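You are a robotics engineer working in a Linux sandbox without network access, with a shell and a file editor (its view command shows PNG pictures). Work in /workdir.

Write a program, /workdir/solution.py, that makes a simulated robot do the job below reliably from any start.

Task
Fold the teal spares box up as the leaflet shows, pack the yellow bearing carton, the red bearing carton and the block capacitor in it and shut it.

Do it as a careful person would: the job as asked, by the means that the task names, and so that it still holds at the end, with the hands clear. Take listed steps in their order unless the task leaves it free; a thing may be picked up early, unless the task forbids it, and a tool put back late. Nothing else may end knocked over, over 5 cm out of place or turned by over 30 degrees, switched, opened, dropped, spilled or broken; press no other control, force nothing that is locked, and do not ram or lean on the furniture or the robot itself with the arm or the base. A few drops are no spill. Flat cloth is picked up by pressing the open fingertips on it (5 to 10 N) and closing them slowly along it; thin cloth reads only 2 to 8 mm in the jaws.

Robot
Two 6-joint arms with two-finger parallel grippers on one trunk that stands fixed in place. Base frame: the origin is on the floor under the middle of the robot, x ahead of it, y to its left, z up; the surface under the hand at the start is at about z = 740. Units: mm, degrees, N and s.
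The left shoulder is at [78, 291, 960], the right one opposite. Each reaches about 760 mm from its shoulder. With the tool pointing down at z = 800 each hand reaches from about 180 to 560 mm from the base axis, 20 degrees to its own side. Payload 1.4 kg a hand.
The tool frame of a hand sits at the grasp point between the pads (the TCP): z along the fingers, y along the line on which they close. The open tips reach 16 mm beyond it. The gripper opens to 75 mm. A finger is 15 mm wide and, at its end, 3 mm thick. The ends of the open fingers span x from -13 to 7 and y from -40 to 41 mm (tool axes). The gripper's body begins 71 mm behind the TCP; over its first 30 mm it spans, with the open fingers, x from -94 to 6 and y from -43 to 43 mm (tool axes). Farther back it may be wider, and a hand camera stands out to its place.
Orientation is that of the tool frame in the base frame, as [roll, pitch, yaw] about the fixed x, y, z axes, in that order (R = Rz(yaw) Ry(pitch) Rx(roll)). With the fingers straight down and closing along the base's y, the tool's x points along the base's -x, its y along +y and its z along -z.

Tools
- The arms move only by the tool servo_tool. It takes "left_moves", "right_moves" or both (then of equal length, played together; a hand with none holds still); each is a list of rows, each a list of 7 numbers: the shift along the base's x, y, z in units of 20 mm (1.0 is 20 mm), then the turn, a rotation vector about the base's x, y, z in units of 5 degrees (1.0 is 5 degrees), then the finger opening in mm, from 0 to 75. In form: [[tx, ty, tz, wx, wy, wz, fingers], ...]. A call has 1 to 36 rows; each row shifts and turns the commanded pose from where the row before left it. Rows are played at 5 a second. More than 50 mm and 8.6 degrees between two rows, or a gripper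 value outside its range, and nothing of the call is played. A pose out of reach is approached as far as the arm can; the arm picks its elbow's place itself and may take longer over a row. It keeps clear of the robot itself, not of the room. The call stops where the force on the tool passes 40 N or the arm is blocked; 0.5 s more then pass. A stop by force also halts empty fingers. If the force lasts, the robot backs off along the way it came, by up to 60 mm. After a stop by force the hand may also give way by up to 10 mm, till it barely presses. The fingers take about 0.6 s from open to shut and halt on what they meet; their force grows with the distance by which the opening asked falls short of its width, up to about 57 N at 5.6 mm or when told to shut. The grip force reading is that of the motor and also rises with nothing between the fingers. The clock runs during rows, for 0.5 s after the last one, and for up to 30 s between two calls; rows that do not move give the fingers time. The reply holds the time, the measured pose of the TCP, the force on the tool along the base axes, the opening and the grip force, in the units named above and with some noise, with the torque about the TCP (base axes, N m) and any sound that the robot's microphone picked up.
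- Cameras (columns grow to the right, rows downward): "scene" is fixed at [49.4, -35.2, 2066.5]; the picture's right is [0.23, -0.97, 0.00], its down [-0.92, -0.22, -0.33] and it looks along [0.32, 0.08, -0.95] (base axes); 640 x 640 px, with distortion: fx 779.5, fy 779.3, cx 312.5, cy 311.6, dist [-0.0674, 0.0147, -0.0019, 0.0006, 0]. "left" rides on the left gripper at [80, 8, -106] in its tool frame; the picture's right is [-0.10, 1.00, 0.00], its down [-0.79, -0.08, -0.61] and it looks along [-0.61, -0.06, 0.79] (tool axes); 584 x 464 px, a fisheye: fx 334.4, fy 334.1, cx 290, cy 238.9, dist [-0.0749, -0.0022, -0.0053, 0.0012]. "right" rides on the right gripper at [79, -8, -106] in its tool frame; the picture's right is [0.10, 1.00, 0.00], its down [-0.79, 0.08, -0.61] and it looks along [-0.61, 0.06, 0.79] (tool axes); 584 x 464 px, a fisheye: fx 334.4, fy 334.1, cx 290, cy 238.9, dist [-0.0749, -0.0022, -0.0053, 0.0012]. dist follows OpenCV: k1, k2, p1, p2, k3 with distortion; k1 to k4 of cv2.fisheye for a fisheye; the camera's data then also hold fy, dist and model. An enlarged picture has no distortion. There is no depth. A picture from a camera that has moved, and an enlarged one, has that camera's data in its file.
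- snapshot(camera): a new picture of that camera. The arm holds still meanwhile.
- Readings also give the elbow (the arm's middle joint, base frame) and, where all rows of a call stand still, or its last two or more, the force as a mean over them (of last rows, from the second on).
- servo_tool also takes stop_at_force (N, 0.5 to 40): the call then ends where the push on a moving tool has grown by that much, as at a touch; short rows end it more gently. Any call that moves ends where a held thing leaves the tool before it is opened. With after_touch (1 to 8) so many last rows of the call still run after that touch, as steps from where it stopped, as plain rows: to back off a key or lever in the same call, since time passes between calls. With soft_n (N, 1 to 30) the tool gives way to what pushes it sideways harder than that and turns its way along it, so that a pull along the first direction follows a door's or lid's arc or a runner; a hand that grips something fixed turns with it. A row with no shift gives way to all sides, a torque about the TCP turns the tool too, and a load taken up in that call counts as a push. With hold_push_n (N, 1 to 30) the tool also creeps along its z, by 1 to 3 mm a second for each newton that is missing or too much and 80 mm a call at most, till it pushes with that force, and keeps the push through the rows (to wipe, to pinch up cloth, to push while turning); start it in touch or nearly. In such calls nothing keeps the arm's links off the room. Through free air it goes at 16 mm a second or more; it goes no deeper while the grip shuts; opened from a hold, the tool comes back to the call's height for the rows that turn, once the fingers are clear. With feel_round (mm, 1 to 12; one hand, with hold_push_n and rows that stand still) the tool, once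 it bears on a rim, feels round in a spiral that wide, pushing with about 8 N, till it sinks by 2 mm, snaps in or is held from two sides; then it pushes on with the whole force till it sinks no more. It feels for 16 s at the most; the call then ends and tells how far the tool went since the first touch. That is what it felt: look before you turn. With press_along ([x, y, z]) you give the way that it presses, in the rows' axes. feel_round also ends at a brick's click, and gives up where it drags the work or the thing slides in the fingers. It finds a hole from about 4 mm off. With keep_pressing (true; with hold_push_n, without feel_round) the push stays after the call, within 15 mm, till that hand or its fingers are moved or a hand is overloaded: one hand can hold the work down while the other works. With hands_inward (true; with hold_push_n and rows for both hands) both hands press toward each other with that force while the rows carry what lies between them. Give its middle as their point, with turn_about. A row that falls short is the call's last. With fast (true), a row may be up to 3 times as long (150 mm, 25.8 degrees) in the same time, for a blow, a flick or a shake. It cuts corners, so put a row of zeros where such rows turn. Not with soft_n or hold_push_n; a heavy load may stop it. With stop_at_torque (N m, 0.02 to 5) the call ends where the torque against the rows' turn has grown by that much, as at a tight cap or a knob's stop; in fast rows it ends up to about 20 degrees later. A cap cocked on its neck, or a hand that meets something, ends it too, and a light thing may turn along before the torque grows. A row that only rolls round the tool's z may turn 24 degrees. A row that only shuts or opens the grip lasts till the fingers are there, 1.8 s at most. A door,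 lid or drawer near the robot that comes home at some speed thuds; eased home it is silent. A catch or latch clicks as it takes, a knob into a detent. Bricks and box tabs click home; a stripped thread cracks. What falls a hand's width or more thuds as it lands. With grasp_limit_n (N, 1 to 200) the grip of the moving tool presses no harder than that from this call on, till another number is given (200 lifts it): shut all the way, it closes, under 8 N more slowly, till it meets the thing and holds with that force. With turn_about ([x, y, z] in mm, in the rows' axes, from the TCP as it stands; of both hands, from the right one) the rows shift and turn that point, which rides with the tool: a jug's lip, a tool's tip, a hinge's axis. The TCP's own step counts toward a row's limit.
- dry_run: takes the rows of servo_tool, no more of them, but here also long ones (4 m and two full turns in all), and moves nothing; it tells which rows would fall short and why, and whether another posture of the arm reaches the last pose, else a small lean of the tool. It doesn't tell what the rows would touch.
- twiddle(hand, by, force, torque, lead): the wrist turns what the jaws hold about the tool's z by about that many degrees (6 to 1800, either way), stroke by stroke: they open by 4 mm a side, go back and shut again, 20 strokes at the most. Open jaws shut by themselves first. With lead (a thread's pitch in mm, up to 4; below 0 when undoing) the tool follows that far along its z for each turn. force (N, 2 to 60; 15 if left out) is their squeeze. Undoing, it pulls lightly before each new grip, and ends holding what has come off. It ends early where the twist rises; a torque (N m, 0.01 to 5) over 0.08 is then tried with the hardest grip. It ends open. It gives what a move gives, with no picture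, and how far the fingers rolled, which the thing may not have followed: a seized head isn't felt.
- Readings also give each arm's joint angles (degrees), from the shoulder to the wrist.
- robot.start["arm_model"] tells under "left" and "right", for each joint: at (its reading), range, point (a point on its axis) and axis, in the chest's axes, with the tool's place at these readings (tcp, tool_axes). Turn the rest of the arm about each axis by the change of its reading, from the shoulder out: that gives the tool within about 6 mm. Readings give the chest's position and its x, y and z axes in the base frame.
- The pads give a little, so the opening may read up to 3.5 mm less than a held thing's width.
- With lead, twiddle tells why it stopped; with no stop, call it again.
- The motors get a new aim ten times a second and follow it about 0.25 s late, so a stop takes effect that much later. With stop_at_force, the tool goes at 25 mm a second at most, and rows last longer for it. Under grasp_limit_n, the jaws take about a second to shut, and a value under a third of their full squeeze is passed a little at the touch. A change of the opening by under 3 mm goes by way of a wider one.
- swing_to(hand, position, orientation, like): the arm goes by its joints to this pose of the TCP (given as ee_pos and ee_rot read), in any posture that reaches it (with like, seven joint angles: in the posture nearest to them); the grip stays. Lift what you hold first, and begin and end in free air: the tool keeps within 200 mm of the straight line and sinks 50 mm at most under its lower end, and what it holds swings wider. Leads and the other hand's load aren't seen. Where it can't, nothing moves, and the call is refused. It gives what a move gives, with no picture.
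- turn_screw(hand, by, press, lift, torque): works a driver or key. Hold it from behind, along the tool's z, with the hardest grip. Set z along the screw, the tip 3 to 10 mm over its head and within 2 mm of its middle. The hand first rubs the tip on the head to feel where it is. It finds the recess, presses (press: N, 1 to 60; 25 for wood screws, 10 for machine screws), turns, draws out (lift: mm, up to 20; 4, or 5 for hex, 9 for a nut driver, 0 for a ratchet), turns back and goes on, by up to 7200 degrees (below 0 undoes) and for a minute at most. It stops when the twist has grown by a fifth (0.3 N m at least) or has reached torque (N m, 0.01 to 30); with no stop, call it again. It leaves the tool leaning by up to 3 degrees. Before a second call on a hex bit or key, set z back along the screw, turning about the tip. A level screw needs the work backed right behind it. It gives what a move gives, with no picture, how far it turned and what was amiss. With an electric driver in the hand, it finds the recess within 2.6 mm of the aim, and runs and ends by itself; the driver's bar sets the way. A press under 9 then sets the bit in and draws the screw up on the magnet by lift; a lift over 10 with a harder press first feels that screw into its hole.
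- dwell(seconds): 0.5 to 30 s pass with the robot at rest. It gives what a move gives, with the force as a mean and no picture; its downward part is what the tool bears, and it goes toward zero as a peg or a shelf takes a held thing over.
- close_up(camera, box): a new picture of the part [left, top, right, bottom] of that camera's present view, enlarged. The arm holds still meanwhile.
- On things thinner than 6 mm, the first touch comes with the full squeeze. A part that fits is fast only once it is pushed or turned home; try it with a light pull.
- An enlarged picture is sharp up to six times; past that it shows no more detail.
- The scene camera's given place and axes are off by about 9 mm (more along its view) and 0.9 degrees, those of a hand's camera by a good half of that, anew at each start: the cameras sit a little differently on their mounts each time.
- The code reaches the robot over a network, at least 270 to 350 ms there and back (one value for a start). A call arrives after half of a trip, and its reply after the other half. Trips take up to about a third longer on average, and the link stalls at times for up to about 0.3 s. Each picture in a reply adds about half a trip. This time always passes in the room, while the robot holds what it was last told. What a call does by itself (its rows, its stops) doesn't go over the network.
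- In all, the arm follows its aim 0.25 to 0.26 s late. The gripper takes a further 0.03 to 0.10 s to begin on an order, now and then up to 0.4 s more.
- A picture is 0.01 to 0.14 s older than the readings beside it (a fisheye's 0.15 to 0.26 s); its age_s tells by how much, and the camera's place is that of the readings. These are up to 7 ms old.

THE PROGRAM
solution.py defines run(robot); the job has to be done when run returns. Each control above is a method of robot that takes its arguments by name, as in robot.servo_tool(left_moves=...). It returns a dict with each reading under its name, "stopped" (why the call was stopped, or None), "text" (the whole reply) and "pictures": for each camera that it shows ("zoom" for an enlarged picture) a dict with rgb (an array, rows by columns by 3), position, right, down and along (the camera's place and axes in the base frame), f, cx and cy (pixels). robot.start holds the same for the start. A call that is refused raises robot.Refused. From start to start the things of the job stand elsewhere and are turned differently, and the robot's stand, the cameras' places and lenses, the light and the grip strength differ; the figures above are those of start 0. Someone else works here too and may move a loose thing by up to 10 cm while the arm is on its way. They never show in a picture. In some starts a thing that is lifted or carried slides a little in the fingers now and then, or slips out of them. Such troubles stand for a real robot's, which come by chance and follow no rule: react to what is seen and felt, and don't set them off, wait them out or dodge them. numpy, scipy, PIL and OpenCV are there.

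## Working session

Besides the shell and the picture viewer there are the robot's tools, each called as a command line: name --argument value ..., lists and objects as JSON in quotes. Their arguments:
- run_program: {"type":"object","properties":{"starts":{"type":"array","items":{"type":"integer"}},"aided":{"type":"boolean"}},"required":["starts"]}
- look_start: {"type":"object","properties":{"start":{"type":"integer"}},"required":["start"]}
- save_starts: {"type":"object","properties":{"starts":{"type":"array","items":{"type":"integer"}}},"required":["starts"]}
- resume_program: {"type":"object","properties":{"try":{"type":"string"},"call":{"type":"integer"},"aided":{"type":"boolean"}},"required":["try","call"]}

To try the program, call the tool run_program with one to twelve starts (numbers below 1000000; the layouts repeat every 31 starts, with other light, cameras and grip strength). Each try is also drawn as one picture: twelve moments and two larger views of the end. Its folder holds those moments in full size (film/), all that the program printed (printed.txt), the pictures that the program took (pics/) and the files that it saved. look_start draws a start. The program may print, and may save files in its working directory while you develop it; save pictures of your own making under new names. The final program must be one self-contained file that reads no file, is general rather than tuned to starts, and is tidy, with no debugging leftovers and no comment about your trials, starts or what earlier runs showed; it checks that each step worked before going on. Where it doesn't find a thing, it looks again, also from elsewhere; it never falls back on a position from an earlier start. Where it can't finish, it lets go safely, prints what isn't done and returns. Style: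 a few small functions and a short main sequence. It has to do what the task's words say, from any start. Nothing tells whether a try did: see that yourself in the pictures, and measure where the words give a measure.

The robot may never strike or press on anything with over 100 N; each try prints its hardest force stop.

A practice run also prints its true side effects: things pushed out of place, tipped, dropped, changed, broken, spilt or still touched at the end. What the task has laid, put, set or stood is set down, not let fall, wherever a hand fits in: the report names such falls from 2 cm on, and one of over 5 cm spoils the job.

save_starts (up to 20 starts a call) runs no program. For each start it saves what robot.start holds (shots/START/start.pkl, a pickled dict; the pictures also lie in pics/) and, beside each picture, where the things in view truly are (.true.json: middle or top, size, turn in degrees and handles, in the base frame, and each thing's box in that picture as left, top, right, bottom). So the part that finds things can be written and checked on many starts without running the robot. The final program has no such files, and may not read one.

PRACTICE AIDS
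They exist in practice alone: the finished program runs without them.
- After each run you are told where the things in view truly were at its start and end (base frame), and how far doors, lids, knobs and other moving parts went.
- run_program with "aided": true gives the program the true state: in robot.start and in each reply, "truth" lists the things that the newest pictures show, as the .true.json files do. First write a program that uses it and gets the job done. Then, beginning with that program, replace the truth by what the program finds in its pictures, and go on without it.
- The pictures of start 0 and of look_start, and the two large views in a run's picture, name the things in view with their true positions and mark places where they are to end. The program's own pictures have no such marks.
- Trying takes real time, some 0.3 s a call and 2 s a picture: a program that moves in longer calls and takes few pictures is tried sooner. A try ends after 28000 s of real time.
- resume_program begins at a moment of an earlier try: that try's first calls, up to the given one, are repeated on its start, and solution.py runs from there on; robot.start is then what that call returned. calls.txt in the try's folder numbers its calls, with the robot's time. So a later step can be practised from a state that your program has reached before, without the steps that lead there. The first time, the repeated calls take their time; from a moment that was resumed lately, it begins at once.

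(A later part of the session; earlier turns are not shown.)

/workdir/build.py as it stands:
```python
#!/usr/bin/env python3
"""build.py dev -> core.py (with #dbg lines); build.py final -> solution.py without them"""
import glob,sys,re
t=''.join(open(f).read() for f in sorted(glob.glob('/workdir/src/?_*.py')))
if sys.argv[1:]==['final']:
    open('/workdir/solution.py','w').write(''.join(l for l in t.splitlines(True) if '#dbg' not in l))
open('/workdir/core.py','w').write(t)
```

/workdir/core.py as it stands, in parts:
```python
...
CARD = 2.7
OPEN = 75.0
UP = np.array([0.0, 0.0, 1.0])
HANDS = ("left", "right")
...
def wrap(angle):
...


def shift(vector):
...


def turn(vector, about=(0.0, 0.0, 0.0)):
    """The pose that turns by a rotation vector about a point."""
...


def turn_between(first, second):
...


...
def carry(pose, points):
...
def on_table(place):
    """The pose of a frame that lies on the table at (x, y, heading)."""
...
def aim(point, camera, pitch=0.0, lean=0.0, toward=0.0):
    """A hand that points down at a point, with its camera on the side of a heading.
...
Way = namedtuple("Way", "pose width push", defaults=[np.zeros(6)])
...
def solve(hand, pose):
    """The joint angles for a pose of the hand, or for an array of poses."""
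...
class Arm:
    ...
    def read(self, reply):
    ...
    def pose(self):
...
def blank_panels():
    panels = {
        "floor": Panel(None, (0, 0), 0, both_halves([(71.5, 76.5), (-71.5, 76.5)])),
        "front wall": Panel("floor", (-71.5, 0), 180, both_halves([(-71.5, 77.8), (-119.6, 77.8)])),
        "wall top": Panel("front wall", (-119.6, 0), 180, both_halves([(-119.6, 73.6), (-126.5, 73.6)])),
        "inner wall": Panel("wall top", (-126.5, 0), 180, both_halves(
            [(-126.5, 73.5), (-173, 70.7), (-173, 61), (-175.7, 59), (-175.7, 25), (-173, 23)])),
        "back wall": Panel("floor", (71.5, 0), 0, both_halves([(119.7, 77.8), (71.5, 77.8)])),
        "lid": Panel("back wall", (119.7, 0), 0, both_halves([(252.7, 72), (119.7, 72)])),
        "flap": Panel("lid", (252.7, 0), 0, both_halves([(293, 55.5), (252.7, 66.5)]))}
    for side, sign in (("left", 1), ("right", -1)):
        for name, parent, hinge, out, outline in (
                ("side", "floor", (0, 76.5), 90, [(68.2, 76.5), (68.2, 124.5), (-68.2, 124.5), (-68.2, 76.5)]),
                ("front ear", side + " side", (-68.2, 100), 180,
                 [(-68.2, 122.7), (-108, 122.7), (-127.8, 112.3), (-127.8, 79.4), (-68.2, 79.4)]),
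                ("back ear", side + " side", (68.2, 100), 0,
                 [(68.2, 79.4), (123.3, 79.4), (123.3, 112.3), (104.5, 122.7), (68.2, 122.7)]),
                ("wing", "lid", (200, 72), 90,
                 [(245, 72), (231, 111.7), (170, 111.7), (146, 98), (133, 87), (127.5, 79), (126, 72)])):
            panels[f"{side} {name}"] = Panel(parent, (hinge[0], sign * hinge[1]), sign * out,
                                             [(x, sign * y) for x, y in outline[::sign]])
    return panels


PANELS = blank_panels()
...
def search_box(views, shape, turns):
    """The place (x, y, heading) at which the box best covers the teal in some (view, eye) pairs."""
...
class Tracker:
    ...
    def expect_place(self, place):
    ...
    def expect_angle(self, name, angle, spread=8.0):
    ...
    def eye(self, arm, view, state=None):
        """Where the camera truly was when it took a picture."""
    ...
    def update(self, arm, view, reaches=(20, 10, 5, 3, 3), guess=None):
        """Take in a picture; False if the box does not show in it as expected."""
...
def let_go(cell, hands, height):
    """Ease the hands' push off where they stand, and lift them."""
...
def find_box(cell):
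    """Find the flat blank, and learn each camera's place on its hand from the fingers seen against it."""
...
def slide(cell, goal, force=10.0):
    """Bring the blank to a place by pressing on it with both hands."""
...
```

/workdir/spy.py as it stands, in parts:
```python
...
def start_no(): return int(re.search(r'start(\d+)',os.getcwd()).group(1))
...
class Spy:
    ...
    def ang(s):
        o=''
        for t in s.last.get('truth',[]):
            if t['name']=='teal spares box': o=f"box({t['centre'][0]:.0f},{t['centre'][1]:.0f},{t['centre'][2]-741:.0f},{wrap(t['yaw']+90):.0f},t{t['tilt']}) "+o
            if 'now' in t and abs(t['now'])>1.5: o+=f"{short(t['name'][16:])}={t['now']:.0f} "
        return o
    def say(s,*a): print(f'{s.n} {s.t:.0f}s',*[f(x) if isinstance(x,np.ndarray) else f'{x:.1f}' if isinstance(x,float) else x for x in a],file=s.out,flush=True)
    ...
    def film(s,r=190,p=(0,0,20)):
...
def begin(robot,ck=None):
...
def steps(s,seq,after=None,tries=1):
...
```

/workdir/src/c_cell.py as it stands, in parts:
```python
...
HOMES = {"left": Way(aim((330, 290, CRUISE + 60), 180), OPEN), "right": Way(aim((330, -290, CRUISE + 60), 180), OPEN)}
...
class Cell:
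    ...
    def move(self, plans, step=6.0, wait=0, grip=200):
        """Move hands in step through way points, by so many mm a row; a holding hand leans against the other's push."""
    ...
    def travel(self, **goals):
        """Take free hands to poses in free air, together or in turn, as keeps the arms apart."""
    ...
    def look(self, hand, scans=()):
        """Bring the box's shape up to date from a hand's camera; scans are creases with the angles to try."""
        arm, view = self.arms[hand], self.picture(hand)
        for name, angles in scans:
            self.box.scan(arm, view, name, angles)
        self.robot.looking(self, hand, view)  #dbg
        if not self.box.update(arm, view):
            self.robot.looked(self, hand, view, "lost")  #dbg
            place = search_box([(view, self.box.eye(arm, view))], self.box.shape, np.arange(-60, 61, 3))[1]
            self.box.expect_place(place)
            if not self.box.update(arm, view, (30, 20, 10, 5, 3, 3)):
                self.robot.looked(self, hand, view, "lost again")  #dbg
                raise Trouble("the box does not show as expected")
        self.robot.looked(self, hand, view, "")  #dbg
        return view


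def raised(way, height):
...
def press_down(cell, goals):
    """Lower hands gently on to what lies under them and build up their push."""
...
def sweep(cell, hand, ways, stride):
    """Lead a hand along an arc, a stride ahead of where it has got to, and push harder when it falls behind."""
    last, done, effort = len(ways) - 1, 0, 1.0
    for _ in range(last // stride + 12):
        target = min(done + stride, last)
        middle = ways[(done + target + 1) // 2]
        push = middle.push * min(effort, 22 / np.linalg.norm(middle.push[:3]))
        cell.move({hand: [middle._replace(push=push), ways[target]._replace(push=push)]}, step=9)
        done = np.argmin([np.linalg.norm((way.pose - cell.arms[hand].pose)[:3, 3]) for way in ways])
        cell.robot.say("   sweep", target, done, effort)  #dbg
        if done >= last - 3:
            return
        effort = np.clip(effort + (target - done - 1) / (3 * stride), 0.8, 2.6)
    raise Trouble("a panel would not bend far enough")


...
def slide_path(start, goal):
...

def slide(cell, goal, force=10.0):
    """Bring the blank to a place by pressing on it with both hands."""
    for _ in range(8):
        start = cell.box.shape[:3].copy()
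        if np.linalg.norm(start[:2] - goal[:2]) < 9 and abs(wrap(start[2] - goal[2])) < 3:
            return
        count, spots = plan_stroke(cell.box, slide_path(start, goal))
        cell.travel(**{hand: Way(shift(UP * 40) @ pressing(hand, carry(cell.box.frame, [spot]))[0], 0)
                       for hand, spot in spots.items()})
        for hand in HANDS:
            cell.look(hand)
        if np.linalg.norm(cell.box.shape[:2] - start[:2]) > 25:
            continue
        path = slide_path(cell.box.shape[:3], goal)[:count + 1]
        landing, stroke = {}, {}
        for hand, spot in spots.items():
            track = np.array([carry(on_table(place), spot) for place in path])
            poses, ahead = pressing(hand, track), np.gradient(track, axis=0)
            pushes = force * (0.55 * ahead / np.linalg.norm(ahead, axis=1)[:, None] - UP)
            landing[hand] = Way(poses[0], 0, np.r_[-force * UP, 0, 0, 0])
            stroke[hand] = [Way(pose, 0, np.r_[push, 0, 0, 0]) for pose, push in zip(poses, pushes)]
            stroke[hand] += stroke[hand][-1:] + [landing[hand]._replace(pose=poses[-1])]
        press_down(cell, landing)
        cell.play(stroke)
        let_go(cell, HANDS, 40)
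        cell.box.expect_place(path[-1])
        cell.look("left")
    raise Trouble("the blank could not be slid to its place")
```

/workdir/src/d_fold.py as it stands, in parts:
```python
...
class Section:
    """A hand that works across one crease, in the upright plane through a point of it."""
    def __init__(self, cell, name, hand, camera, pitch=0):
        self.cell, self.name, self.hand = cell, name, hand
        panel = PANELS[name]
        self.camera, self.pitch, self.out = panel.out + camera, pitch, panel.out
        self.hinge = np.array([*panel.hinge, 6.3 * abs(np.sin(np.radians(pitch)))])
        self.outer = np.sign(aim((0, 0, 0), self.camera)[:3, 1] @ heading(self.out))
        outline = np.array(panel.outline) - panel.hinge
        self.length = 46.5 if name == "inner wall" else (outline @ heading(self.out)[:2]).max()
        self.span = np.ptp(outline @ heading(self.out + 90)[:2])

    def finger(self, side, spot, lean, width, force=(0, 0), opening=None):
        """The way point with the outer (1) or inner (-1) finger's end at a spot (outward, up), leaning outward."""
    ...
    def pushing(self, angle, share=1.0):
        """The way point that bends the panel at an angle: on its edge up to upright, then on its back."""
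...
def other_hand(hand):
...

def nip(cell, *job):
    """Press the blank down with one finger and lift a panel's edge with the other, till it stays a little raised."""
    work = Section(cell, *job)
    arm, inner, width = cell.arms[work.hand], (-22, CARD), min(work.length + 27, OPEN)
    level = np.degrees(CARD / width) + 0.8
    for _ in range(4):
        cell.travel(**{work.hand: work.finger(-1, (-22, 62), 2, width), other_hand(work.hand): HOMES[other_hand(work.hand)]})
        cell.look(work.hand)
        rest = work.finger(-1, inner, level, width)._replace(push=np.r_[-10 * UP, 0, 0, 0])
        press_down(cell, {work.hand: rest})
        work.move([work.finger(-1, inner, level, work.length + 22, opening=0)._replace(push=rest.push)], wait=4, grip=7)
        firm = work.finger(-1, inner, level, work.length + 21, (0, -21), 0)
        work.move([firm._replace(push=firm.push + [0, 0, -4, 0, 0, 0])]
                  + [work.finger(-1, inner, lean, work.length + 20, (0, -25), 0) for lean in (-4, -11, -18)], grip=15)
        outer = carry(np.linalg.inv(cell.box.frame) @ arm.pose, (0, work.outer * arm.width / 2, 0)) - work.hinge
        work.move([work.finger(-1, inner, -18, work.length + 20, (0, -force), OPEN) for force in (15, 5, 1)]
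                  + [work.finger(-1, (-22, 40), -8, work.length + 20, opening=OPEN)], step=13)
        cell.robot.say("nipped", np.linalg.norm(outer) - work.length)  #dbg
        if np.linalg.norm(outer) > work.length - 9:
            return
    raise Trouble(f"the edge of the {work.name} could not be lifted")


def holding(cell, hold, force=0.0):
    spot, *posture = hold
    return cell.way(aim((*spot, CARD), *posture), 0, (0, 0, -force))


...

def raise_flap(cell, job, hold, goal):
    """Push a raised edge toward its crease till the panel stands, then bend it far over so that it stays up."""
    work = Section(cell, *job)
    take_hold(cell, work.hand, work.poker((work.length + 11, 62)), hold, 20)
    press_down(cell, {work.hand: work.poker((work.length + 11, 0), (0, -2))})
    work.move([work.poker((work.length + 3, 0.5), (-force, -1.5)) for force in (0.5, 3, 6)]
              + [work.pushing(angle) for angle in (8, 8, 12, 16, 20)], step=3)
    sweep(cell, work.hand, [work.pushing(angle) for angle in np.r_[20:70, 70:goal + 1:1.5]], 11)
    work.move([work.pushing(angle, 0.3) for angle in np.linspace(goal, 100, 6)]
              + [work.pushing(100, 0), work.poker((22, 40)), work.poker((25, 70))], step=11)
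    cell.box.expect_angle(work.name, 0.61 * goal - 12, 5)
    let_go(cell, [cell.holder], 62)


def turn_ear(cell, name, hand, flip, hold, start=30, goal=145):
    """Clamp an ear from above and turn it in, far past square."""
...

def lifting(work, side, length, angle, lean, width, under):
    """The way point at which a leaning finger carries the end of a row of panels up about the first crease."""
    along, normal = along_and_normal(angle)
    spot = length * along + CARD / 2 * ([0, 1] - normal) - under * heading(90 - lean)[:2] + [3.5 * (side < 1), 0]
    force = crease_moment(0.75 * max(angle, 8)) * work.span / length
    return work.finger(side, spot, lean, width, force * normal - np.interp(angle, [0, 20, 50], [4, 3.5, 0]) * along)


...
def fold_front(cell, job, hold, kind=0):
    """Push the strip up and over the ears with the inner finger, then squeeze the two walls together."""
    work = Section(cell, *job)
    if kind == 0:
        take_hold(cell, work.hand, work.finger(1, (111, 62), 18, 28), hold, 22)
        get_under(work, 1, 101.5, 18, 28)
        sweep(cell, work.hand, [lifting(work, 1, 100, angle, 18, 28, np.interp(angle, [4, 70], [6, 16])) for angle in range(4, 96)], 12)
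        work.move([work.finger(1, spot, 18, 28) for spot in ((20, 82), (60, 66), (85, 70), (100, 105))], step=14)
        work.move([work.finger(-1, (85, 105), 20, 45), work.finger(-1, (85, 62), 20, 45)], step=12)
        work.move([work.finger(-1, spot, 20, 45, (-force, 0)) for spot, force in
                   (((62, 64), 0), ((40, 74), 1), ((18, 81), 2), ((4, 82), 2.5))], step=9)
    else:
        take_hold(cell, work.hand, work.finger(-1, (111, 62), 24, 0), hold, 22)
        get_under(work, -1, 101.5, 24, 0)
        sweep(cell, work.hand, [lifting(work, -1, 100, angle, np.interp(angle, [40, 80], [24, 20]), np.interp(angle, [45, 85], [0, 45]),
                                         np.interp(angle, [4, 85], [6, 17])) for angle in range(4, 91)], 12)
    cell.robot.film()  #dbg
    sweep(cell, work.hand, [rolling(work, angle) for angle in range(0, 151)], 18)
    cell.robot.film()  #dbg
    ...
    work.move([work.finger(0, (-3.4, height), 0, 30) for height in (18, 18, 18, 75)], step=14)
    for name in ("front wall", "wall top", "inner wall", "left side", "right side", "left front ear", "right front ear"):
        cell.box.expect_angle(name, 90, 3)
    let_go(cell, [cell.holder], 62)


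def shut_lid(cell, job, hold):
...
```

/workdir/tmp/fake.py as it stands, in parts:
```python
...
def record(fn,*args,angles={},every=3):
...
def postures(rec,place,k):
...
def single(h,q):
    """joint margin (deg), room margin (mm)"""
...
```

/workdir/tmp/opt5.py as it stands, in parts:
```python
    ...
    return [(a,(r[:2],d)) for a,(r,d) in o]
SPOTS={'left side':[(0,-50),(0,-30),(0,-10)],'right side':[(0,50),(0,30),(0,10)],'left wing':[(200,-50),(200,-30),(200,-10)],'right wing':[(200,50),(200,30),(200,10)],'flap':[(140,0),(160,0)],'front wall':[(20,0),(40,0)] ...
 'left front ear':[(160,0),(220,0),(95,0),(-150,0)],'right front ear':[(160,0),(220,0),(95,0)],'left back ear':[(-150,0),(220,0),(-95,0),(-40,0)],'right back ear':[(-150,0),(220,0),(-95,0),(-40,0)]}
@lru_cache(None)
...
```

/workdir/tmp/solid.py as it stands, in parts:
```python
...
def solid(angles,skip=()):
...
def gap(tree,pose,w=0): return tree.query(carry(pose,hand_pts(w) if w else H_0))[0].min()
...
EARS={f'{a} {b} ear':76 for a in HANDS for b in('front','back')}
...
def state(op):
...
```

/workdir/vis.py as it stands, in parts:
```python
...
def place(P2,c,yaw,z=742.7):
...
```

View /workdir/tmp/a.png

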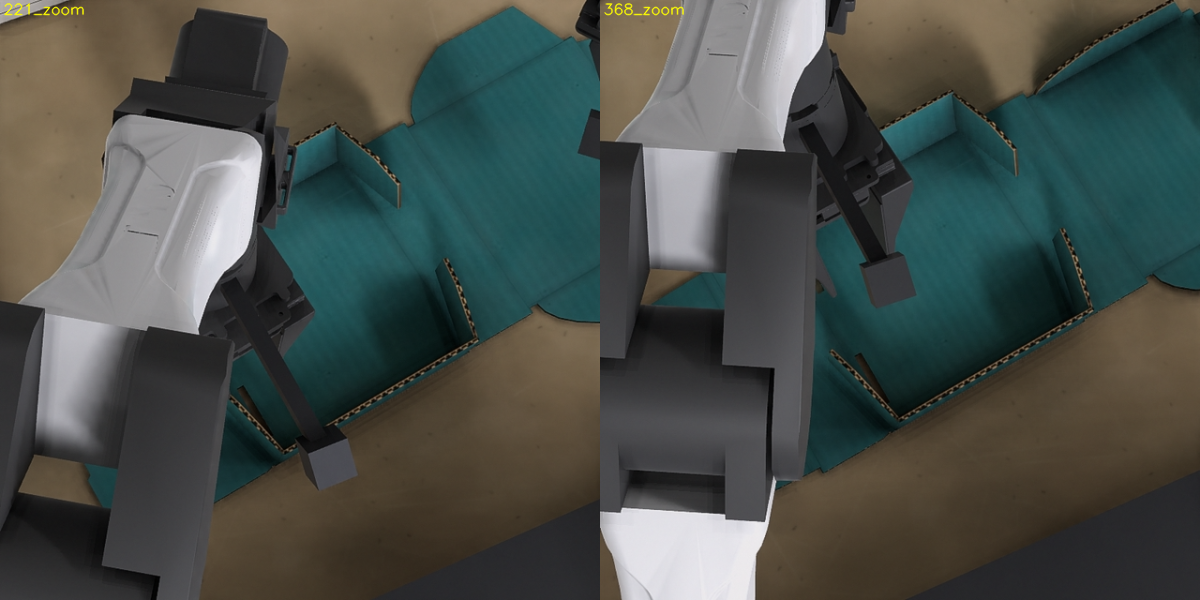

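```bash
cd /workdir; python3 - <<'E'
p='src/d_fold.py'; t=open(p).read()
a=t.index('def nip('); b=t.index('def holding(')
t=t[:a]+'''def nip(cell, *job, lean=18):
    """Press the blank down with one finger and lift a panel's edge with the other, till it stays a little raised."""
    work = Section(cell, *job)
    width = min(work.length + 27, OPEN)
    level = np.degrees(CARD / width)
    cell.travel(**{work.hand: work.finger(-1, (-22, 62), level, width), other_hand(work.hand): HOMES[other_hand(work.hand)]})
    cell.look(work.hand)
    landing = work.finger(-1, (-22, CARD), level, width)._replace(push=np.r_[-18 * UP, 0, 0, 0])
    press_down(cell, {work.hand: landing})
    felt = cell.arms[work.hand].pose @ np.linalg.inv(landing.pose)
    cell.robot.say("   felt", (cell.arms[work.hand].pose - landing.pose)[:3, 3], np.linalg.inv(cell.box.frame)[:3, :3] @ turn_between(landing.pose, cell.arms[work.hand].pose))  #dbg

    def pinching(angle, force, opening, both=0.0):
        way = work.finger(-1, (-22, CARD), angle, work.length + 21.5 + angle / 9, force, opening)
        return Way(felt @ way.pose, opening, way.push - np.r_[both * UP, 0, 0, 0])

    work.move([landing._replace(pose=felt @ landing.pose, push=pinching(level, (0, -18), 0, 5).push)])
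    work.move([pinching(level, (-1, -18), 0, 5)], wait=4, grip=8)
    work.move([pinching(level, (-4, -20), 0, 5)] + [pinching(angle, (-6, -25), 0) for angle in np.arange(-4, -lean - 1, -7)], grip=15)
    work.move([pinching(-lean, (0, -force), OPEN) for force in (15, 5, 1)]
              + [work.finger(-1, (-22, 55), -8, work.length + 20, opening=OPEN)], step=13)


'''+t[b:]
t=t.replace('''def lifting(work,''','''def drag(cell, side, hand, camera, goal):
    """Clamp a standing side from above and take the box by it to a place."""
    work, hold = Section(cell, side, hand, camera), (3, 26)
    cell.travel(**{hand: work.finger(0, (6, 75), 0, 50), other_hand(hand): HOMES[other_hand(hand)]})
    cell.look(hand)
    work.move([work.finger(0, (6, 60), 0, 50), work.finger(0, (5, 26), 0, 50)], step=12)
    work.move([work.finger(0, (1, 26), 0, 0)], wait=4, grip=45)
    held = np.linalg.inv(cell.box.frame) @ cell.arms[hand].way.pose
    path = slide_path(cell.box.shape[:3], goal)
    work.move([Way(on_table(place) @ held, 0) for place in path], step=14, wait=1, grip=45)
    cell.box.expect_place(path[-1])
    work.move([work.finger(0, (3, height), 0, 40) for height in (26, 26, 26, 75)], step=14)
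    cell.look(hand)


def lifting(work,''').replace('work, hold = Section(cell, side, hand, camera), (3, 26)','work = Section(cell, side, hand, camera)')
open(p,'w').write(t)
p='src/c_cell.py'; t=open(p).read()
t=t.replace('''        if done >= last - 3:
            return''','''        if done >= last - 3 or (done >= last - 7 and effort > 1.15):
            return''')
t=t.replace('''            place = search_box([(view, self.box.eye(arm, view))], self.box.shape, np.arange(-60, 61, 3))[1]
            self.box.expect_place(place)
            if not self.box.update(arm, view, (30, 20, 10, 5, 3, 3)):
''','''            before = self.box.shape[:3].copy()
            self.box.expect_place(search_box([(view, self.box.eye(arm, view))], self.box.shape, np.arange(-60, 61, 3))[1])
            if not self.box.update(arm, view, (30, 20, 10, 5, 3, 3)):
                self.box.expect_place(before)
''')
open(p,'w').write(t)
E
./build.py; cat > tmp/q6.py <<'E'
from solid import *
from functools import partial
for name,pl,lean in [('inner wall',(360,50,-82),32),('inner wall',(360,50,-82),39)]:
    t=solid(state('front wall'),skip=list(EARS))
    for h in HANDS:
        for k in (90,-90):
            o=[]
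            for p in (-8,0,8,15):
                rec=record(partial(nip,lean=lean),name,h,k,p,every=2); i=HANDS.index(h); s=single(h,postures(rec,pl,i))
                g=min(gap(t,P,w) for P,w in zip(rec[0][:,i],np.maximum(record.w[:,i],64)))
                o.append(f"{p}:({s[0]:.0f},{s[1]:.0f},{s[2]:.0f},g{g:.0f})")
            print(name,lean,h,k,*o)
for side in ('left side','right side'):
  for h in HANDS:
    for k in (90,-90):
        P=aim((0,76.5*(1 if 'left' in side else -1),26),PANELS[side].out+k)
        q=solve(h,np.array([on_table(p)@P for p in slide_path(np.array([380,-40,-25.]),np.array([360,50,-82.]))])); print(side,h,k,np.array(single(h,np.r_[q,q])))
E
cd tmp; python3 q6.py
```

```text
inner wall 32 left 90 -8:(16,87,100,g2) 0:(24,59,127,g3) 8:(32,31,152,g17) 15:(32,6,167,g31)
inner wall 32 left -90 -8:(-27,3,179,g1) 0:(-30,25,157,g3) 8:(-33,50,138,g17) 15:(-36,73,122,g30)
inner wall 32 right 90 -8:(-20,40,124,g2) 0:(-20,34,137,g3) 8:(-20,24,152,g17) 15:(-20,13,167,g31)
inner wall 32 right -90 -8:(-13,20,179,g1) 0:(-20,15,157,g3) 8:(-20,27,138,g17) 15:(-20,37,122,g30)
inner wall 39 left 90 -8:(7,87,97,g1) 0:(15,59,123,g2) 8:(23,31,148,g12) 15:(30,6,162,g25)
inner wall 39 left -90 -8:(-27,3,174,g1) 0:(-30,25,153,g1) 8:(-33,50,134,g11) 15:(-36,73,118,g25)
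inner wall 39 right 90 -8:(-20,40,121,g1) 0:(-20,34,134,g2) 8:(-20,24,148,g12) 15:(-20,6,162,g25)
inner wall 39 right -90 -8:(-13,6,174,g1) 0:(-20,15,153,g1) 8:(-20,27,134,g11) 15:(-21,37,118,g25)
left side left 90 [ 26. 153.  63.]
left side left -90 [-61. 133. 109.]
left side right 90 [ -5. 137.  63.]
left side right -90 [-20.  98. 111.]
right side left 90 [-63.  32. 176.]
right side left -90 [-20.  64. 146.]
right side right 90 [  2.  32. 176.]
right side right -90 [-17.  64. 142.]
```

```bash
cd /workdir; python3 - <<'E'
p='src/d_fold.py'; t=open(p).read()
t=t.replace('''        return Way(felt @ way.pose, opening, way.push - np.r_[both * UP, 0, 0, 0])
''','''        return Way(felt @ way.pose @ turn([0, min(angle + 18, 0) * 0.6, 0]), opening, way.push - np.r_[both * UP, 0, 0, 0])
''')
open(p,'w').write(t)
E
./build.py; cat > solution.py <<'E'
import sys; sys.path.insert(0,'/workdir')
from spy import *
def slips(s,c):
    h='right'; sign=1
    for w,F,pitch,lean,step in [(0,10,0,0,10),(0,5,0,0,10),(0,3,0,0,10),(0,18,0,0,10),(0,10,0,0,3),(40,10,0,0,10),(40,5,0,0,10),(0,8,10,0,10),(0,8,-10,0,10),(0,8,0,10,10),(0,8,25,0,10),(0,8,-25,0,10),(0,8,0,25,10)]:
        P=aim(carry(c.box.frame,(45,0,CARD+6.3*abs(np.sin(np.radians(pitch))))),180,pitch,lean,-90)
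        c.travel(right=Way(shift(UP*40)@P,w),left=HOMES['left']); c.look(h)
        P=aim(carry(c.box.frame,(45,0,CARD+6.3*abs(np.sin(np.radians(pitch))))),180,pitch,lean,-90)
        press_down(c,{h:Way(P,w,np.r_[0,0,-F,0,0,0])}); p0=c.arms[h].pose[:3,3].copy(); b0=[t for t in s.last['truth'] if t['name']=='teal spares box'][0]
        d=np.array([0,60.*sign,0]); c.move({h:[Way(shift(d*k)@P,w,np.r_[0,.55*F*sign*(k<1),-F,0,0,0]) for k in (.05,.99,1)]},step=step,wait=1)
        p1=c.arms[h].pose[:3,3].copy(); b1=[t for t in s.last['truth'] if t['name']=='teal spares box'][0]
        q=[carry(on_table([*b['centre'][:2],b['yaw']+90]),(45,0,0)) for b in (b0,b1)]
        s.say('SLIP',w,F,pitch,lean,step,p1-p0,q[1]-q[0]); let_go(c,[h],40); c.box.expect_place(c.box.shape[:3]+[*(q[1]-q[0])[:2],wrap(b1['yaw']-b0['yaw'])]); sign=-sign
def run(robot):
    s,c=begin(robot); V=start_no()//31
    def chk(h): s.film(); c.look(h)
    def single(n,h,k,p0,p,hold,g): return (n.replace(' ','_'),lambda:(nip(c,n,h,k,p0),raise_flap(c,(n,h,k,p),hold,g),chk(h)))
    def ear(n,h,fl,hold): return (n.replace(' ','_'),lambda:(turn_ear(c,n,h,fl,hold),chk(h)))
    def sl(n,*p): return (n,lambda:slide(c,np.array(p,float)))
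    B=sl('B',360,50,-82)
    ears=[ear('left back ear','right',0,((-150,0),-120,0,0,0)),ear('right back ear','right',180,((-150,0),-90,0,12,180)),
          ear('left front ear','left',0,((160,0),-150,0,0,0)),ear('right front ear','left',180,((220,0),-150,0,0,0))]
    front=[('nip',lambda:nip(c,'inner wall','left',90,0,lean=32)),('front',lambda:(fold_front(c,('front wall','left',90,-15),((40,0),-120,0,12,-60),V%2),chk('left')))]
    lid=[single('left wing','right',90,0,-30,((200,-30),150,0,22,180),172),single('right wing','right',-90,-5,-30,((200,30),-120,0,22,-150),172),single('flap','right',-90,5,0,((140,0),120,0,22,180),174)]
    shut=('shut',lambda:(shut_lid(c,('back wall','right',-90,30),('left',90,-15)),s.film(),let_go(c,['right'],50),s.film()))
    seq=[('find',lambda:find_box(c))]
    sides=[single('left side','left',90,3,15,((0,-30),180,0,22,-60),143),single('right side','right',-90,0,-15,((0,50),-150,0,22,180),143)]
    if V<2: seq+=[sl('A',380,-40,-25)]+sides+[('B',lambda:drag(c,'left side','left',90,np.array([360,50,-82.])))]+ears+front
    elif V<4: seq+=[B]+front
    else: seq+=[('slips',lambda:slips(s,c))]
    steps(s,seq,tries=0)
E
```

```text
(no output)
```

run_program --starts '[82,113,144]' --aided true

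```text
start 82: the program ran to its end; ended at 134 s after 73 calls; force stops 0; side effects: spares box inner is still touched; picture: runs/025_start82/film.png
truly, at the start (base frame, mm): teal spares box middle [403.0, -59.0, 741.0], turned 139.0 degrees; bearing carton middle [419.0, 452.0, 748.0], turned -101.0 degrees; teal spares box inside top [402.0, -60.0, 743.0], turned 139.0 degrees; bearing carton middle [552.0, 269.0, 748.0], turned 132.0 degrees; block capacitor middle [418.0, -336.0, 750.0], turned 151.0 degrees; teal spares box back wall middle [340.0, -131.0, 741.0], turned to -0.0 degrees (shut 90.0, open 0.0); teal spares box right back ear middle [264.0, -65.0, 741.0], turned to 0.0 degrees (shut 90.0, open 0.0); teal spares box lid middle [281.0, -200.0, 741.0], turned to 0.0 degrees (shut 90.0, open 0.0); teal spares box right side middle [327.0, 7.0, 741.0], turned to -0.0 degrees (shut 90.0, open 0.0); teal spares box right front ear middle [391.0, 81.0, 741.0], turned to -0.0 degrees (shut 90.0, open 0.0); teal spares box right lid wing middle [211.0, -143.0, 741.0], turned to 0.0 degrees (shut 90.0, open 0.0); teal spares box left back ear middle [416.0, -197.0, 741.0], turned to 0.0 degrees (shut 90.0, open 0.0); teal spares box left side middle [479.0, -125.0, 741.0], turned to -0.0 degrees (shut 90.0, open 0.0); teal spares box left lid wing middle [347.0, -261.0, 741.0], turned to 0.0 degrees (shut 90.0, open 0.0); teal spares box front wall middle [465.0, 13.0, 741.0], turned to -0.0 degrees (shut 90.0, open 0.0); teal spares box lid flap middle [225.0, -265.0, 741.0], turned to 0.0 degrees (shut 90.0, open 0.0)
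truly, at the end (base frame, mm): teal spares box middle [364.0, 47.0, 741.0], turned -173.0 degrees; bearing carton middle [419.0, 452.0, 748.0], turned -101.0 degrees; teal spares box inside top [364.0, 45.0, 743.0], turned -173.0 degrees; bearing carton middle [552.0, 269.0, 748.0], turned 132.0 degrees; block capacitor middle [418.0, -336.0, 750.0], turned 151.0 degrees; teal spares box inner wall middle [355.0, 118.0, 819.0], turned to 14.0 degrees (shut 90.0, open 0.0); teal spares box wall top middle [354.0, 122.0, 793.0], turned to 3.1 degrees (shut 90.0, open 0.0); teal spares box front wall middle [355.0, 120.0, 766.0], turned to 84.6 degrees (shut 90.0, open 0.0); teal spares box back wall middle [377.0, -48.0, 741.0], turned to 0.0 degrees (shut 90.0, open 0.0); teal spares box right side middle [264.0, 34.0, 742.0], turned to 0.3 degrees (shut 90.0, open 0.0); teal spares box left front ear middle [451.0, 156.0, 742.0], turned to 0.1 degrees (shut 90.0, open 0.0); teal spares box right front ear middle [252.0, 130.0, 742.0], turned to 0.0 degrees (shut 90.0, open 0.0); teal spares box left side middle [464.0, 60.0, 742.0], turned to 0.3 degrees (shut 90.0, open 0.0); teal spares box right back ear middle [277.0, -61.0, 742.0], turned to 0.3 degrees (shut 90.0, open 0.0); teal spares box left back ear middle [476.0, -35.0, 742.0], turned to 0.3 degrees (shut 90.0, open 0.0); teal spares box lid middle [388.0, -138.0, 741.0], turned to -0.0 degrees (shut 90.0, open 0.0)
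truly, parts that move: teal spares box back wall turns from 90 (shut) to 0 (open) degrees: -0 at the start, -0 to 0.1 on the way, 0 at the end; teal spares box right back ear turns from 90 (shut) to 0 (open) degrees: 0 at the start, 0 to 0.3 on the way, 0.3 at the end; teal spares box lid turns from 90 (shut) to 0 (open) degrees: 0 at the start, -0.1 to 0.1 on the way, -0 at the end; teal spares box right side turns from 90 (shut) to 0 (open) degrees: -0 at the start, -0 to 0.3 on the way, 0.3 at the end; teal spares box right front ear turns from 90 (shut) to 0 (open) degrees: -0 at the start, -0 to -0 on the way, 0 at the end; teal spares box right lid wing turns from 90 (shut) to 0 (open) degrees: 0 at the start, 0 to 0.5 on the way, 0.5 at the end; teal spares box left back ear turns from 90 (shut) to 0 (open) degrees: 0 at the start, 0 to 0.3 on the way, 0.3 at the end; teal spares box left side turns from 90 (shut) to 0 (open) degrees: -0 at the start, -0 to 0.3 on the way, 0.3 at the end

start 113: the program ran to its end; ended at 117 s after 62 calls; force stops 0; side effects: spares box inner is still touched; picture: runs/025_start113/film.png
truly, at the start (base frame, mm): teal spares box middle [403.0, -59.0, 741.0], turned 139.0 degrees; bearing carton middle [419.0, 452.0, 748.0], turned -101.0 degrees; teal spares box inside top [402.0, -60.0, 743.0], turned 139.0 degrees; bearing carton middle [552.0, 269.0, 748.0], turned 132.0 degrees; block capacitor middle [418.0, -336.0, 750.0], turned 151.0 degrees; teal spares box back wall middle [340.0, -131.0, 741.0], turned to -0.0 degrees (shut 90.0, open 0.0); teal spares box lid middle [281.0, -200.0, 741.0], turned to 0.0 degrees (shut 90.0, open 0.0); teal spares box right back ear middle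 [264.0, -65.0, 741.0], turned to 0.0 degrees (shut 90.0, open 0.0); teal spares box right lid wing middle [211.0, -143.0, 741.0], turned to 0.0 degrees (shut 90.0, open 0.0); teal spares box left back ear middle [416.0, -197.0, 741.0], turned to 0.0 degrees (shut 90.0, open 0.0); teal spares box right side middle [327.0, 7.0, 741.0], turned to -0.0 degrees (shut 90.0, open 0.0); teal spares box left lid wing middle [347.0, -261.0, 741.0], turned to 0.0 degrees (shut 90.0, open 0.0); teal spares box left side middle [479.0, -125.0, 741.0], turned to -0.0 degrees (shut 90.0, open 0.0); teal spares box lid flap middle [224.0, -265.0, 741.0], turned to 0.0 degrees (shut 90.0, open 0.0); teal spares box front wall middle [465.0, 13.0, 741.0], turned to -0.0 degrees (shut 90.0, open 0.0); teal spares box right front ear middle [391.0, 80.0, 741.0], turned to -0.0 degrees (shut 90.0, open 0.0)
truly, at the end (base frame, mm): teal spares box middle [362.0, 37.0, 741.0], turned -174.0 degrees; bearing carton middle [419.0, 452.0, 748.0], turned -101.0 degrees; teal spares box inside top [363.0, 36.0, 743.0], turned -174.0 degrees; bearing carton middle [552.0, 269.0, 748.0], turned 132.0 degrees; block capacitor middle [418.0, -336.0, 750.0], turned 151.0 degrees; teal spares box inner wall middle [355.0, 109.0, 819.0], turned to 13.5 degrees (shut 90.0, open 0.0); teal spares box wall top middle [354.0, 114.0, 793.0], turned to 2.5 degrees (shut 90.0, open 0.0); teal spares box front wall middle [354.0, 111.0, 766.0], turned to 84.4 degrees (shut 90.0, open 0.0); teal spares box back wall middle [373.0, -58.0, 741.0], turned to 0.0 degrees (shut 90.0, open 0.0); teal spares box right side middle [262.0, 26.0, 742.0], turned to 0.2 degrees (shut 90.0, open 0.0); teal spares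 box left front ear middle [452.0, 145.0, 742.0], turned to 0.1 degrees (shut 90.0, open 0.0); teal spares box left side middle [462.0, 48.0, 742.0], turned to 0.3 degrees (shut 90.0, open 0.0); teal spares box right front ear middle [252.0, 123.0, 742.0], turned to 0.1 degrees (shut 90.0, open 0.0); teal spares box right back ear middle [273.0, -68.0, 742.0], turned to 0.3 degrees (shut 90.0, open 0.0); teal spares box left back ear middle [473.0, -46.0, 742.0], turned to 0.3 degrees (shut 90.0, open 0.0); teal spares box lid middle [383.0, -148.0, 741.0], turned to 0.0 degrees (shut 90.0, open 0.0)
truly, parts that move: teal spares box back wall turns from 90 (shut) to 0 (open) degrees: -0 at the start, -0 to 0.1 on the way, 0 at the end; teal spares box lid turns from 90 (shut) to 0 (open) degrees: 0 at the start, -0.1 to 0.1 on the way, 0 at the end; teal spares box right back ear turns from 90 (shut) to 0 (open) degrees: 0 at the start, 0 to 0.3 on the way, 0.3 at the end; teal spares box right lid wing turns from 90 (shut) to 0 (open) degrees: 0 at the start, 0 to 0.5 on the way, 0.5 at the end; teal spares box left back ear turns from 90 (shut) to 0 (open) degrees: 0 at the start, 0 to 0.3 on the way, 0.3 at the end; teal spares box right side turns from 90 (shut) to 0 (open) degrees: -0 at the start, -0 to 0.3 on the way, 0.2 at the end; teal spares box left lid wing turns from 90 (shut) to 0 (open) degrees: 0 at the start, 0 to 0.1 on the way, 0.1 at the end; teal spares box left side turns from 90 (shut) to 0 (open) degrees: -0 at the start, -0 to 0.3 on the way, 0.3 at the end

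start 144: the program ran to its end; ended at 169 s after 87 calls; force stops 0; side effects: none; picture: runs/025_start144/film.png
truly, at the start (base frame, mm): teal spares box middle [403.0, -59.0, 741.0], turned 139.0 degrees; bearing carton middle [419.0, 452.0, 748.0], turned -101.0 degrees; teal spares box inside top [402.0, -60.0, 743.0], turned 139.0 degrees; bearing carton middle [552.0, 269.0, 748.0], turned 132.0 degrees; block capacitor middle [418.0, -336.0, 750.0], turned 151.0 degrees; teal spares box left lid wing middle [347.0, -261.0, 741.0], turned to 0.0 degrees (shut 90.0, open 0.0); teal spares box right front ear middle [391.0, 80.0, 741.0], turned to -0.0 degrees (shut 90.0, open 0.0); teal spares box right side middle [327.0, 7.0, 741.0], turned to -0.0 degrees (shut 90.0, open 0.0); teal spares box lid flap middle [224.0, -265.0, 741.0], turned to 0.0 degrees (shut 90.0, open 0.0); teal spares box lid middle [281.0, -200.0, 741.0], turned to 0.0 degrees (shut 90.0, open 0.0); teal spares box left back ear middle [416.0, -197.0, 741.0], turned to 0.0 degrees (shut 90.0, open 0.0); teal spares box right back ear middle [264.0, -65.0, 741.0], turned to 0.0 degrees (shut 90.0, open 0.0); teal spares box front wall middle [465.0, 13.0, 741.0], turned to -0.0 degrees (shut 90.0, open 0.0); teal spares box wall top middle [483.0, 34.0, 741.0], turned to -0.0 degrees (shut 90.0, open 0.0); teal spares box inner wall middle [501.0, 54.0, 741.0], turned to 0.0 degrees (shut 90.0, open 0.0); teal spares box back wall middle [340.0, -131.0, 741.0], turned to -0.0 degrees (shut 90.0, open 0.0)
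truly, at the end (base frame, mm): teal spares box middle [404.0, -25.0, 741.0], turned 139.0 degrees; bearing carton middle [419.0, 452.0, 748.0], turned -101.0 degrees; teal spares box inside top [403.0, -26.0, 743.0], turned 139.0 degrees; bearing carton middle [552.0, 269.0, 748.0], turned 132.0 degrees; block capacitor middle [418.0, -336.0, 750.0], turned 151.0 degrees; teal spares box back wall middle [341.0, -97.0, 742.0], turned to 0.0 degrees (shut 90.0, open 0.0); teal spares box left side middle [480.0, -92.0, 742.0], turned to 0.3 degrees (shut 90.0, open 0.0); teal spares box left back ear middle [417.0, -163.0, 742.0], turned to 0.3 degrees (shut 90.0, open 0.0); teal spares box right side middle [329.0, 41.0, 742.0], turned to 0.4 degrees (shut 90.0, open 0.0); teal spares box right back ear middle [266.0, -30.0, 742.0], turned to 0.3 degrees (shut 90.0, open 0.0); teal spares box front wall middle [468.0, 47.0, 742.0], turned to 0.2 degrees (shut 90.0, open 0.0); teal spares box lid middle [281.0, -165.0, 742.0], turned to -0.0 degrees (shut 90.0, open 0.0); teal spares box wall top middle [486.0, 67.0, 742.0], turned to 0.0 degrees (shut 90.0, open 0.0); teal spares box left front ear middle [544.0, -19.0, 742.0], turned to 0.2 degrees (shut 90.0, open 0.0); teal spares box left lid wing middle [347.0, -227.0, 742.0], turned to 0.1 degrees (shut 90.0, open 0.0); teal spares box right front ear middle [393.0, 114.0, 742.0], turned to 0.2 degrees (shut 90.0, open 0.0)
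truly, parts that move: teal spares box left lid wing turns from 90 (shut) to 0 (open) degrees: 0 at the start, 0 to 0.1 on the way, 0.1 at the end; teal spares box right front ear turns from 90 (shut) to 0 (open) degrees: -0 at the start, -0 to 0.3 on the way, 0.2 at the end; teal spares box right side turns from 90 (shut) to 0 (open) degrees: -0 at the start, -0 to 0.4 on the way, 0.4 at the end; teal spares box lid flap turns from 90 (shut) to 0 (open) degrees: 0 at the start, 0 to 0 on the way, 0 at the end; teal spares box lid turns from 90 (shut) to 0 (open) degrees: 0 at the start, -0.1 to 0 on the way, -0 at the end; teal spares box left back ear turns from 90 (shut) to 0 (open) degrees: 0 at the start, 0 to 0.3 on the way, 0.3 at the end; teal spares box right back ear turns from 90 (shut) to 0 (open) degrees: 0 at the start, 0 to 0.3 on the way, 0.3 at the end; teal spares box front wall turns from 90 (shut) to 0 (open) degrees: -0 at the start, -0 to 0.4 on the way, 0.2 at the end
```

```bash
cd /workdir; grep SLIP runs/025_start144/out.txt; ./sh.py 025_start82 B | cut -c1-170 | head -42;  ./sh.py 025_start113 B | cut -c1-170 | head -30
```

```text
14 28s SLIP 0 10 0 0 10 [2.2 57.2 1.0] [0.2 51.0 0.0]
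20 38s SLIP 0 5 0 0 10 [0.8 -55.7 0.0] [1.4 -43.5 0.0]
26 49s SLIP 0 3 0 0 10 [1.1 54.3 1.0] [-2.0 36.0 0.0]
32 60s SLIP 0 18 0 0 10 [-1.7 -65.3 -0.1] [1.0 -64.0 0.0]
38 74s SLIP 0 10 0 0 3 [1.1 63.8 1.1] [-1.4 60.5 0.0]
44 84s SLIP 40 10 0 0 10 [1.0 -60.1 -0.1] [1.8 -52.0 0.0]
50 95s SLIP 40 5 0 0 10 [1.4 58.4 1.3] [-0.4 41.5 0.0]
56 106s SLIP 0 8 10 0 10 [0.0 -55.6 0.1] [-0.6 -41.5 0.0]
62 118s SLIP 0 8 -10 0 10 [3.9 58.3 1.0] [1.2 46.0 0.0]
68 130s SLIP 0 8 0 10 10 [0.1 -55.1 0.1] [0.4 -46.5 0.0]
74 142s SLIP 0 8 25 0 10 [-0.1 57.4 0.7] [0.0 44.0 0.0]
80 155s SLIP 0 8 -25 0 10 [-3.5 -60.1 0.5] [-1.2 -51.0 0.0]
86 167s SLIP 0 8 0 25 10 [3.0 59.7 0.8] [0.6 53.5 0.0]
32===== B
33 l[-140 -1 62] e[1 -1 1] w74 r[333 -72 143] e[0 -2 -2] w75 box(362,62,1,-81,t0) 
35 l[-140 -2 11] e[1 -2 1] w74 
36 l[-141 -1 3] e[0 -1 2] w74 F[0 0 -18] 
36felt [-0.8 0.1 1.6] [-0.0 0.0 0.5]
37 l[-142 -1 3] e[0 -1 0] w74 F[0 0 -23] 
38 l[-139 -1 3] e[0 0 0] w68 F[1 0 -23] box(362,64,1,-81,t0) 
39 l[-134 -5 23] e[-2 -5 2] w57 F[6 0 -25] box(362,64,0,-81,t0) iw=34 wt=13 
40 l[-136 -1 60] e[1 -1 0] w75 box(362,62,1,-81,t0) iw=11 wt=2 
40===== nip
41 l[-169 0 69] e[0 0 1] w28 r[41 1 66] e[1 1 1] 
43 r[40 -1 12] e[0 -1 0] 
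44 r[38 -3 5] e[-2 -3 2] F[0 0 -22] box(362,62,0,-81,t0) 
46 l[-169 -2 15] e[1 -2 0] w28 r[37 -2 5] e[-3 -2 2] F[0 0 -22] 
47 l[-169 -1 8] e[1 -1 1] w28 F[0 0 -2] F[0 0 -22] 
48 l[-154 0 8] e[4 0 2] w28 F[4 0 -1] r[37 -2 5] e[-4 -3 2] F[-2 0 -22] 
49 l[-149 -1 30] e[3 -1 4] w28 F[4 0 1] r[37 -2 5] e[-4 -2 2] F[-2 0 -22] iw=19 wt=6 fw=6  S12/15/1.0
50 l[-138 -2 50] e[4 -2 2] w28 F[3 0 1] F[-2 0 -22] iw=25 wt=10 fw=14  S27/29/0.9
51 l[-124 -2 68] e[2 -2 2] w28 F[2 0 1] F[-1 0 -22] wt=11 fw=27  S41/43/0.8
52 l[-107 -2 81] e[-1 -2 2] w28 F[2 0 1] r[37 -2 5] e[-4 -3 2] F[-1 0 -22] iw=26 wt=12 fw=40  S55/55/0.8
53 l[-88 -3 90] e[-1 -3 4] w28 F[2 0 1] F[-1 0 -22] wt=11 fw=54  S67/67/0.8
54 l[-65 -3 96] e[2 -3 5] w28 F[2 0 0] F[-1 0 -22] iw=24 wt=10 fw=71  S79/80/0.8
55 l[-44 -3 96] e[1 -3 4] w28 F[2 0 0] F[-1 0 -22] iw=22 wt=9 fw=86  S91/91/0.8
56 l[-158 -1 111] e[1 -1 0] w28 r[38 -2 5] e[-3 -3 2] F[0 0 -22] iw=14 wt=3 fw=42 
57 l[-177 -3 56] e[0 -3 0] w45 F[0 0 -22] 
58 l[-91 -2 79] e[6 -2 3] w45 F[2 0 0] r[37 -2 5] e[-4 -3 2] F[-1 0 -22] iw=18 wt=6 fw=84 
60 l[-77 0 78] e[6 0 0] w45 F[3 0 -1] r[37 -2 5] e[-4 -2 2] F[-2 0 -22] fw=94  S18/27/1.0
61 l[-60 0 69] e[9 0 -2] w45 F[3 0 -4] F[-2 0 -22] fw=108  S45/57/0.8
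62 l[-55 2 51] e[2 2 -5] w45 F[1 0 -5] F[-1 0 -22] iw=17 fw=121  S75/85/0.8
63 l[-60 0 35] e[-7 0 -6] w42 F[-1 0 -5] r[38 -3 4] e[-3 -3 2] F[1 0 -22] fw=132 wt=3 iw=14  S103/121/0.8
64 l[-80 -5 22] e[-22 -5 -4] w33 F[-3 0 -3] r[39 -3 4] e[-2 -3 1] F[2 0 -22] fw=113 wt=2 iw=13  S139/150/0.8
66 l[-73 -5 22] e[-8 -5 2] w15 r[37 -2 5] e[-4 -3 2] F[0 0 -22] wt=3 
67 l[-73 -3 21] e[-5 -3 2] r[37 -3 5] e[-4 -3 2] F[0 0 -22] fw=107 iw=14 
68 l[-74 1 76] e[-6 1 -1] w30 F[0 0 -22] iw=13 fw=97 
69 r[36 -4 63] e[-1 -2 -2] box(363,58,0,-81,t0) iw=14 fw=94 
71look l lost 58 76 [363.4 51.9 -83.0] off [-1.9 0.4 -1.9 -0.5 -0.3 0.2] fw=90 wt=90 iw=90 ls=90 lfe=90 rs=90 rfe=90
71look l lost again 33 113 [363.4 51.9 -83.0] off [-1.9 0.4 -1.9 -0.5 -0.3 0.2] fw=90 wt=90 iw=90 ls=90 lfe=90 rs=90 rfe=90
71TROUBLE the box does not show as expected
73 l[-75 0 85] e[-1 0 0] w30 r[35 -5 83] e[-1 -1 -2] box(364,47,0,-83,t0) fw=85 
25===== B
26 l[-142 -2 63] e[-1 -2 2] w73 r[337 -66 145] e[3 2 0] w74 box(361,62,1,-82,t0) 
28 l[-142 -1 10] e[-1 -1 -1] w73 
29 l[-142 0 3] e[-1 0 2] w73 F[0 0 -18] box(361,62,0,-82,t0) 
29felt [0.0 1.0 1.5] [-0.2 -0.1 0.2]
30 l[-143 0 3] e[-1 0 0] w73 F[0 0 -23] 
31 l[-140 -1 3] e[-1 -1 0] w67 F[1 0 -23] box(361,63,1,-82,t0) 
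32 l[-138 -5 22] e[-5 -5 0] w51 F[6 0 -25] box(361,61,1,-82,t0) iw=32 wt=10 
33 l[-138 -1 60] e[0 -1 1] w75 box(361,52,1,-82,t0) iw=11 
33===== nip
34 l[-183 -1 65] e[0 -1 1] r[39 1 64] e[-1 1 -1] 
36 r[40 -1 10] e[0 -1 -2] 
37 r[39 -2 1] e[-1 -2 -1] F[0 0 -22] box(361,52,0,-82,t0) 
39 l[-182 -1 12] e[1 -1 1] r[34 -3 2] e[-1 -1 0] F[0 0 -22] 
40 l[-183 -3 2] e[0 -3 0] F[0 0 -2] F[0 0 -22] 
41 l[-172 -4 2] e[4 -4 -1] F[3 0 -1] r[34 -3 3] e[-2 -1 0] F[-2 0 -22] iw=12 
42 l[-165 -4 26] e[3 -4 4] F[4 0 1] r[34 -2 2] e[-2 -1 0] F[-2 0 -22] iw=20 wt=6 fw=7  S12/15/1.0
43 l[-155 -4 48] e[3 -4 4] F[3 0 1] F[-2 0 -22] iw=25 wt=10 fw=16  S27/30/0.9
44 l[-141 -4 68] e[1 -4 4] F[2 0 1] r[34 -3 2] e[-1 -1 0] F[-1 0 -22] iw=26 wt=11 fw=27  S42/45/0.8
45 l[-129 -4 79] e[-2 -4 5] w18 F[2 0 1] r[34 -3 2] e[-2 -1 0] F[-1 0 -22] iw=28 wt=12 fw=41  S57/58/0.8
46 l[-112 -4 86] e[2 -4 8] w33 F[2 0 1] r[34 -3 2] e[-2 -1 -1] F[-1 0 -22] iw=27 fw=59  S70/72/0.8
47 l[-91 -3 86] e[4 -3 7] w45 F[2 0 0] r[34 -3 2] e[-2 -1 0] F[-1 0 -22] iw=23 wt=9 fw=79  S84/86/0.8
49 l[-76 -1 80] e[7 -1 2] w45 F[3 0 -1] F[-2 0 -22] iw=22 fw=90  S18/28/1.0
50 l[-62 0 71] e[6 0 0] w45 F[3 0 -4] F[-2 0 -22] iw=21 wt=8 fw=103  S46/54/0.8
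51 l[-56 2 55] e[3 2 -3] w45 F[1 0 -5] r[35 -4 2] e[-1 -2 -1] F[-1 0 -22] wt=6 iw=18 fw=117  S72/79/0.8
52 l[-58 0 41] e[-4 0 -4] w43 F[-1 0 -5] r[35 -5 1] e[0 -3 -1] F[0 0 -22] wt=3 fw=128 iw=14  S97/103/0.8
53 l[-72 -3 28] e[-17 -3 -5] w37 F[-3 0 -4] r[34 -4 2] e[-1 -2 -1] F[1 0 -22] fw=124 wt=2 iw=13  S121/150/0.8
55 l[-72 -4 28] e[-7 -4 8] w16 r[34 -3 2] e[-1 -1 -1] F[0 0 -22] fw=110 
56 l[-71 -1 24] e[-3 -1 4] F[0 0 -22] fw=106 wt=3 iw=14 
57 l[-75 1 77] e[-7 1 1] w30 F[0 0 -22] iw=13 wt=2 fw=96 
```

```bash
cd /workdir; python3 - <<'E'
p='src/c_cell.py'; t=open(p).read()
t=t.replace('force=10.0','force=16.0').replace('> 30)\n            merit','> 24)\n            merit')
open(p,'w').write(t)
p='src/d_fold.py'; t=open(p).read()
t=t.replace('def raise_flap(cell, job, hold, goal):','def raise_flap(cell, job, hold, goal, seconds=0):')
t=t.replace('''    work.move([work.pushing(angle, 0.3) for angle in np.linspace(goal, 100, 6)]''','''    work.move([work.pushing(goal, 1.5)], wait=5 * seconds)
    work.move([work.pushing(angle, 0.3) for angle in np.linspace(goal, 100, 6)]''')
t=t.replace('cell.box.expect_angle(work.name, 0.61 * goal - 12, 5)','cell.box.expect_angle(work.name, 0.36 * goal + 30 + seconds / 2, 5)')
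open(p,'w').write(t)
t=open('solution.py').read()
a=t.index('def slips'); b=t.index('def run'); t=t[:a]+t[b:]
t=t.replace('def single(n,h,k,p0,p,hold,g):','def single(n,h,k,p0,p,hold,g,sec=0):').replace('(n,h,k,p),hold,g)','(n,h,k,p),hold,g,sec)').replace('22,180),174)','22,180),174,20)')
t=t.replace("+ears+front\n","+ears+front+lid+[shut]\n").replace("tries=0","tries=1")
open('solution.py','w').write(t)
E
./build.py
```

```text
(no output)
```

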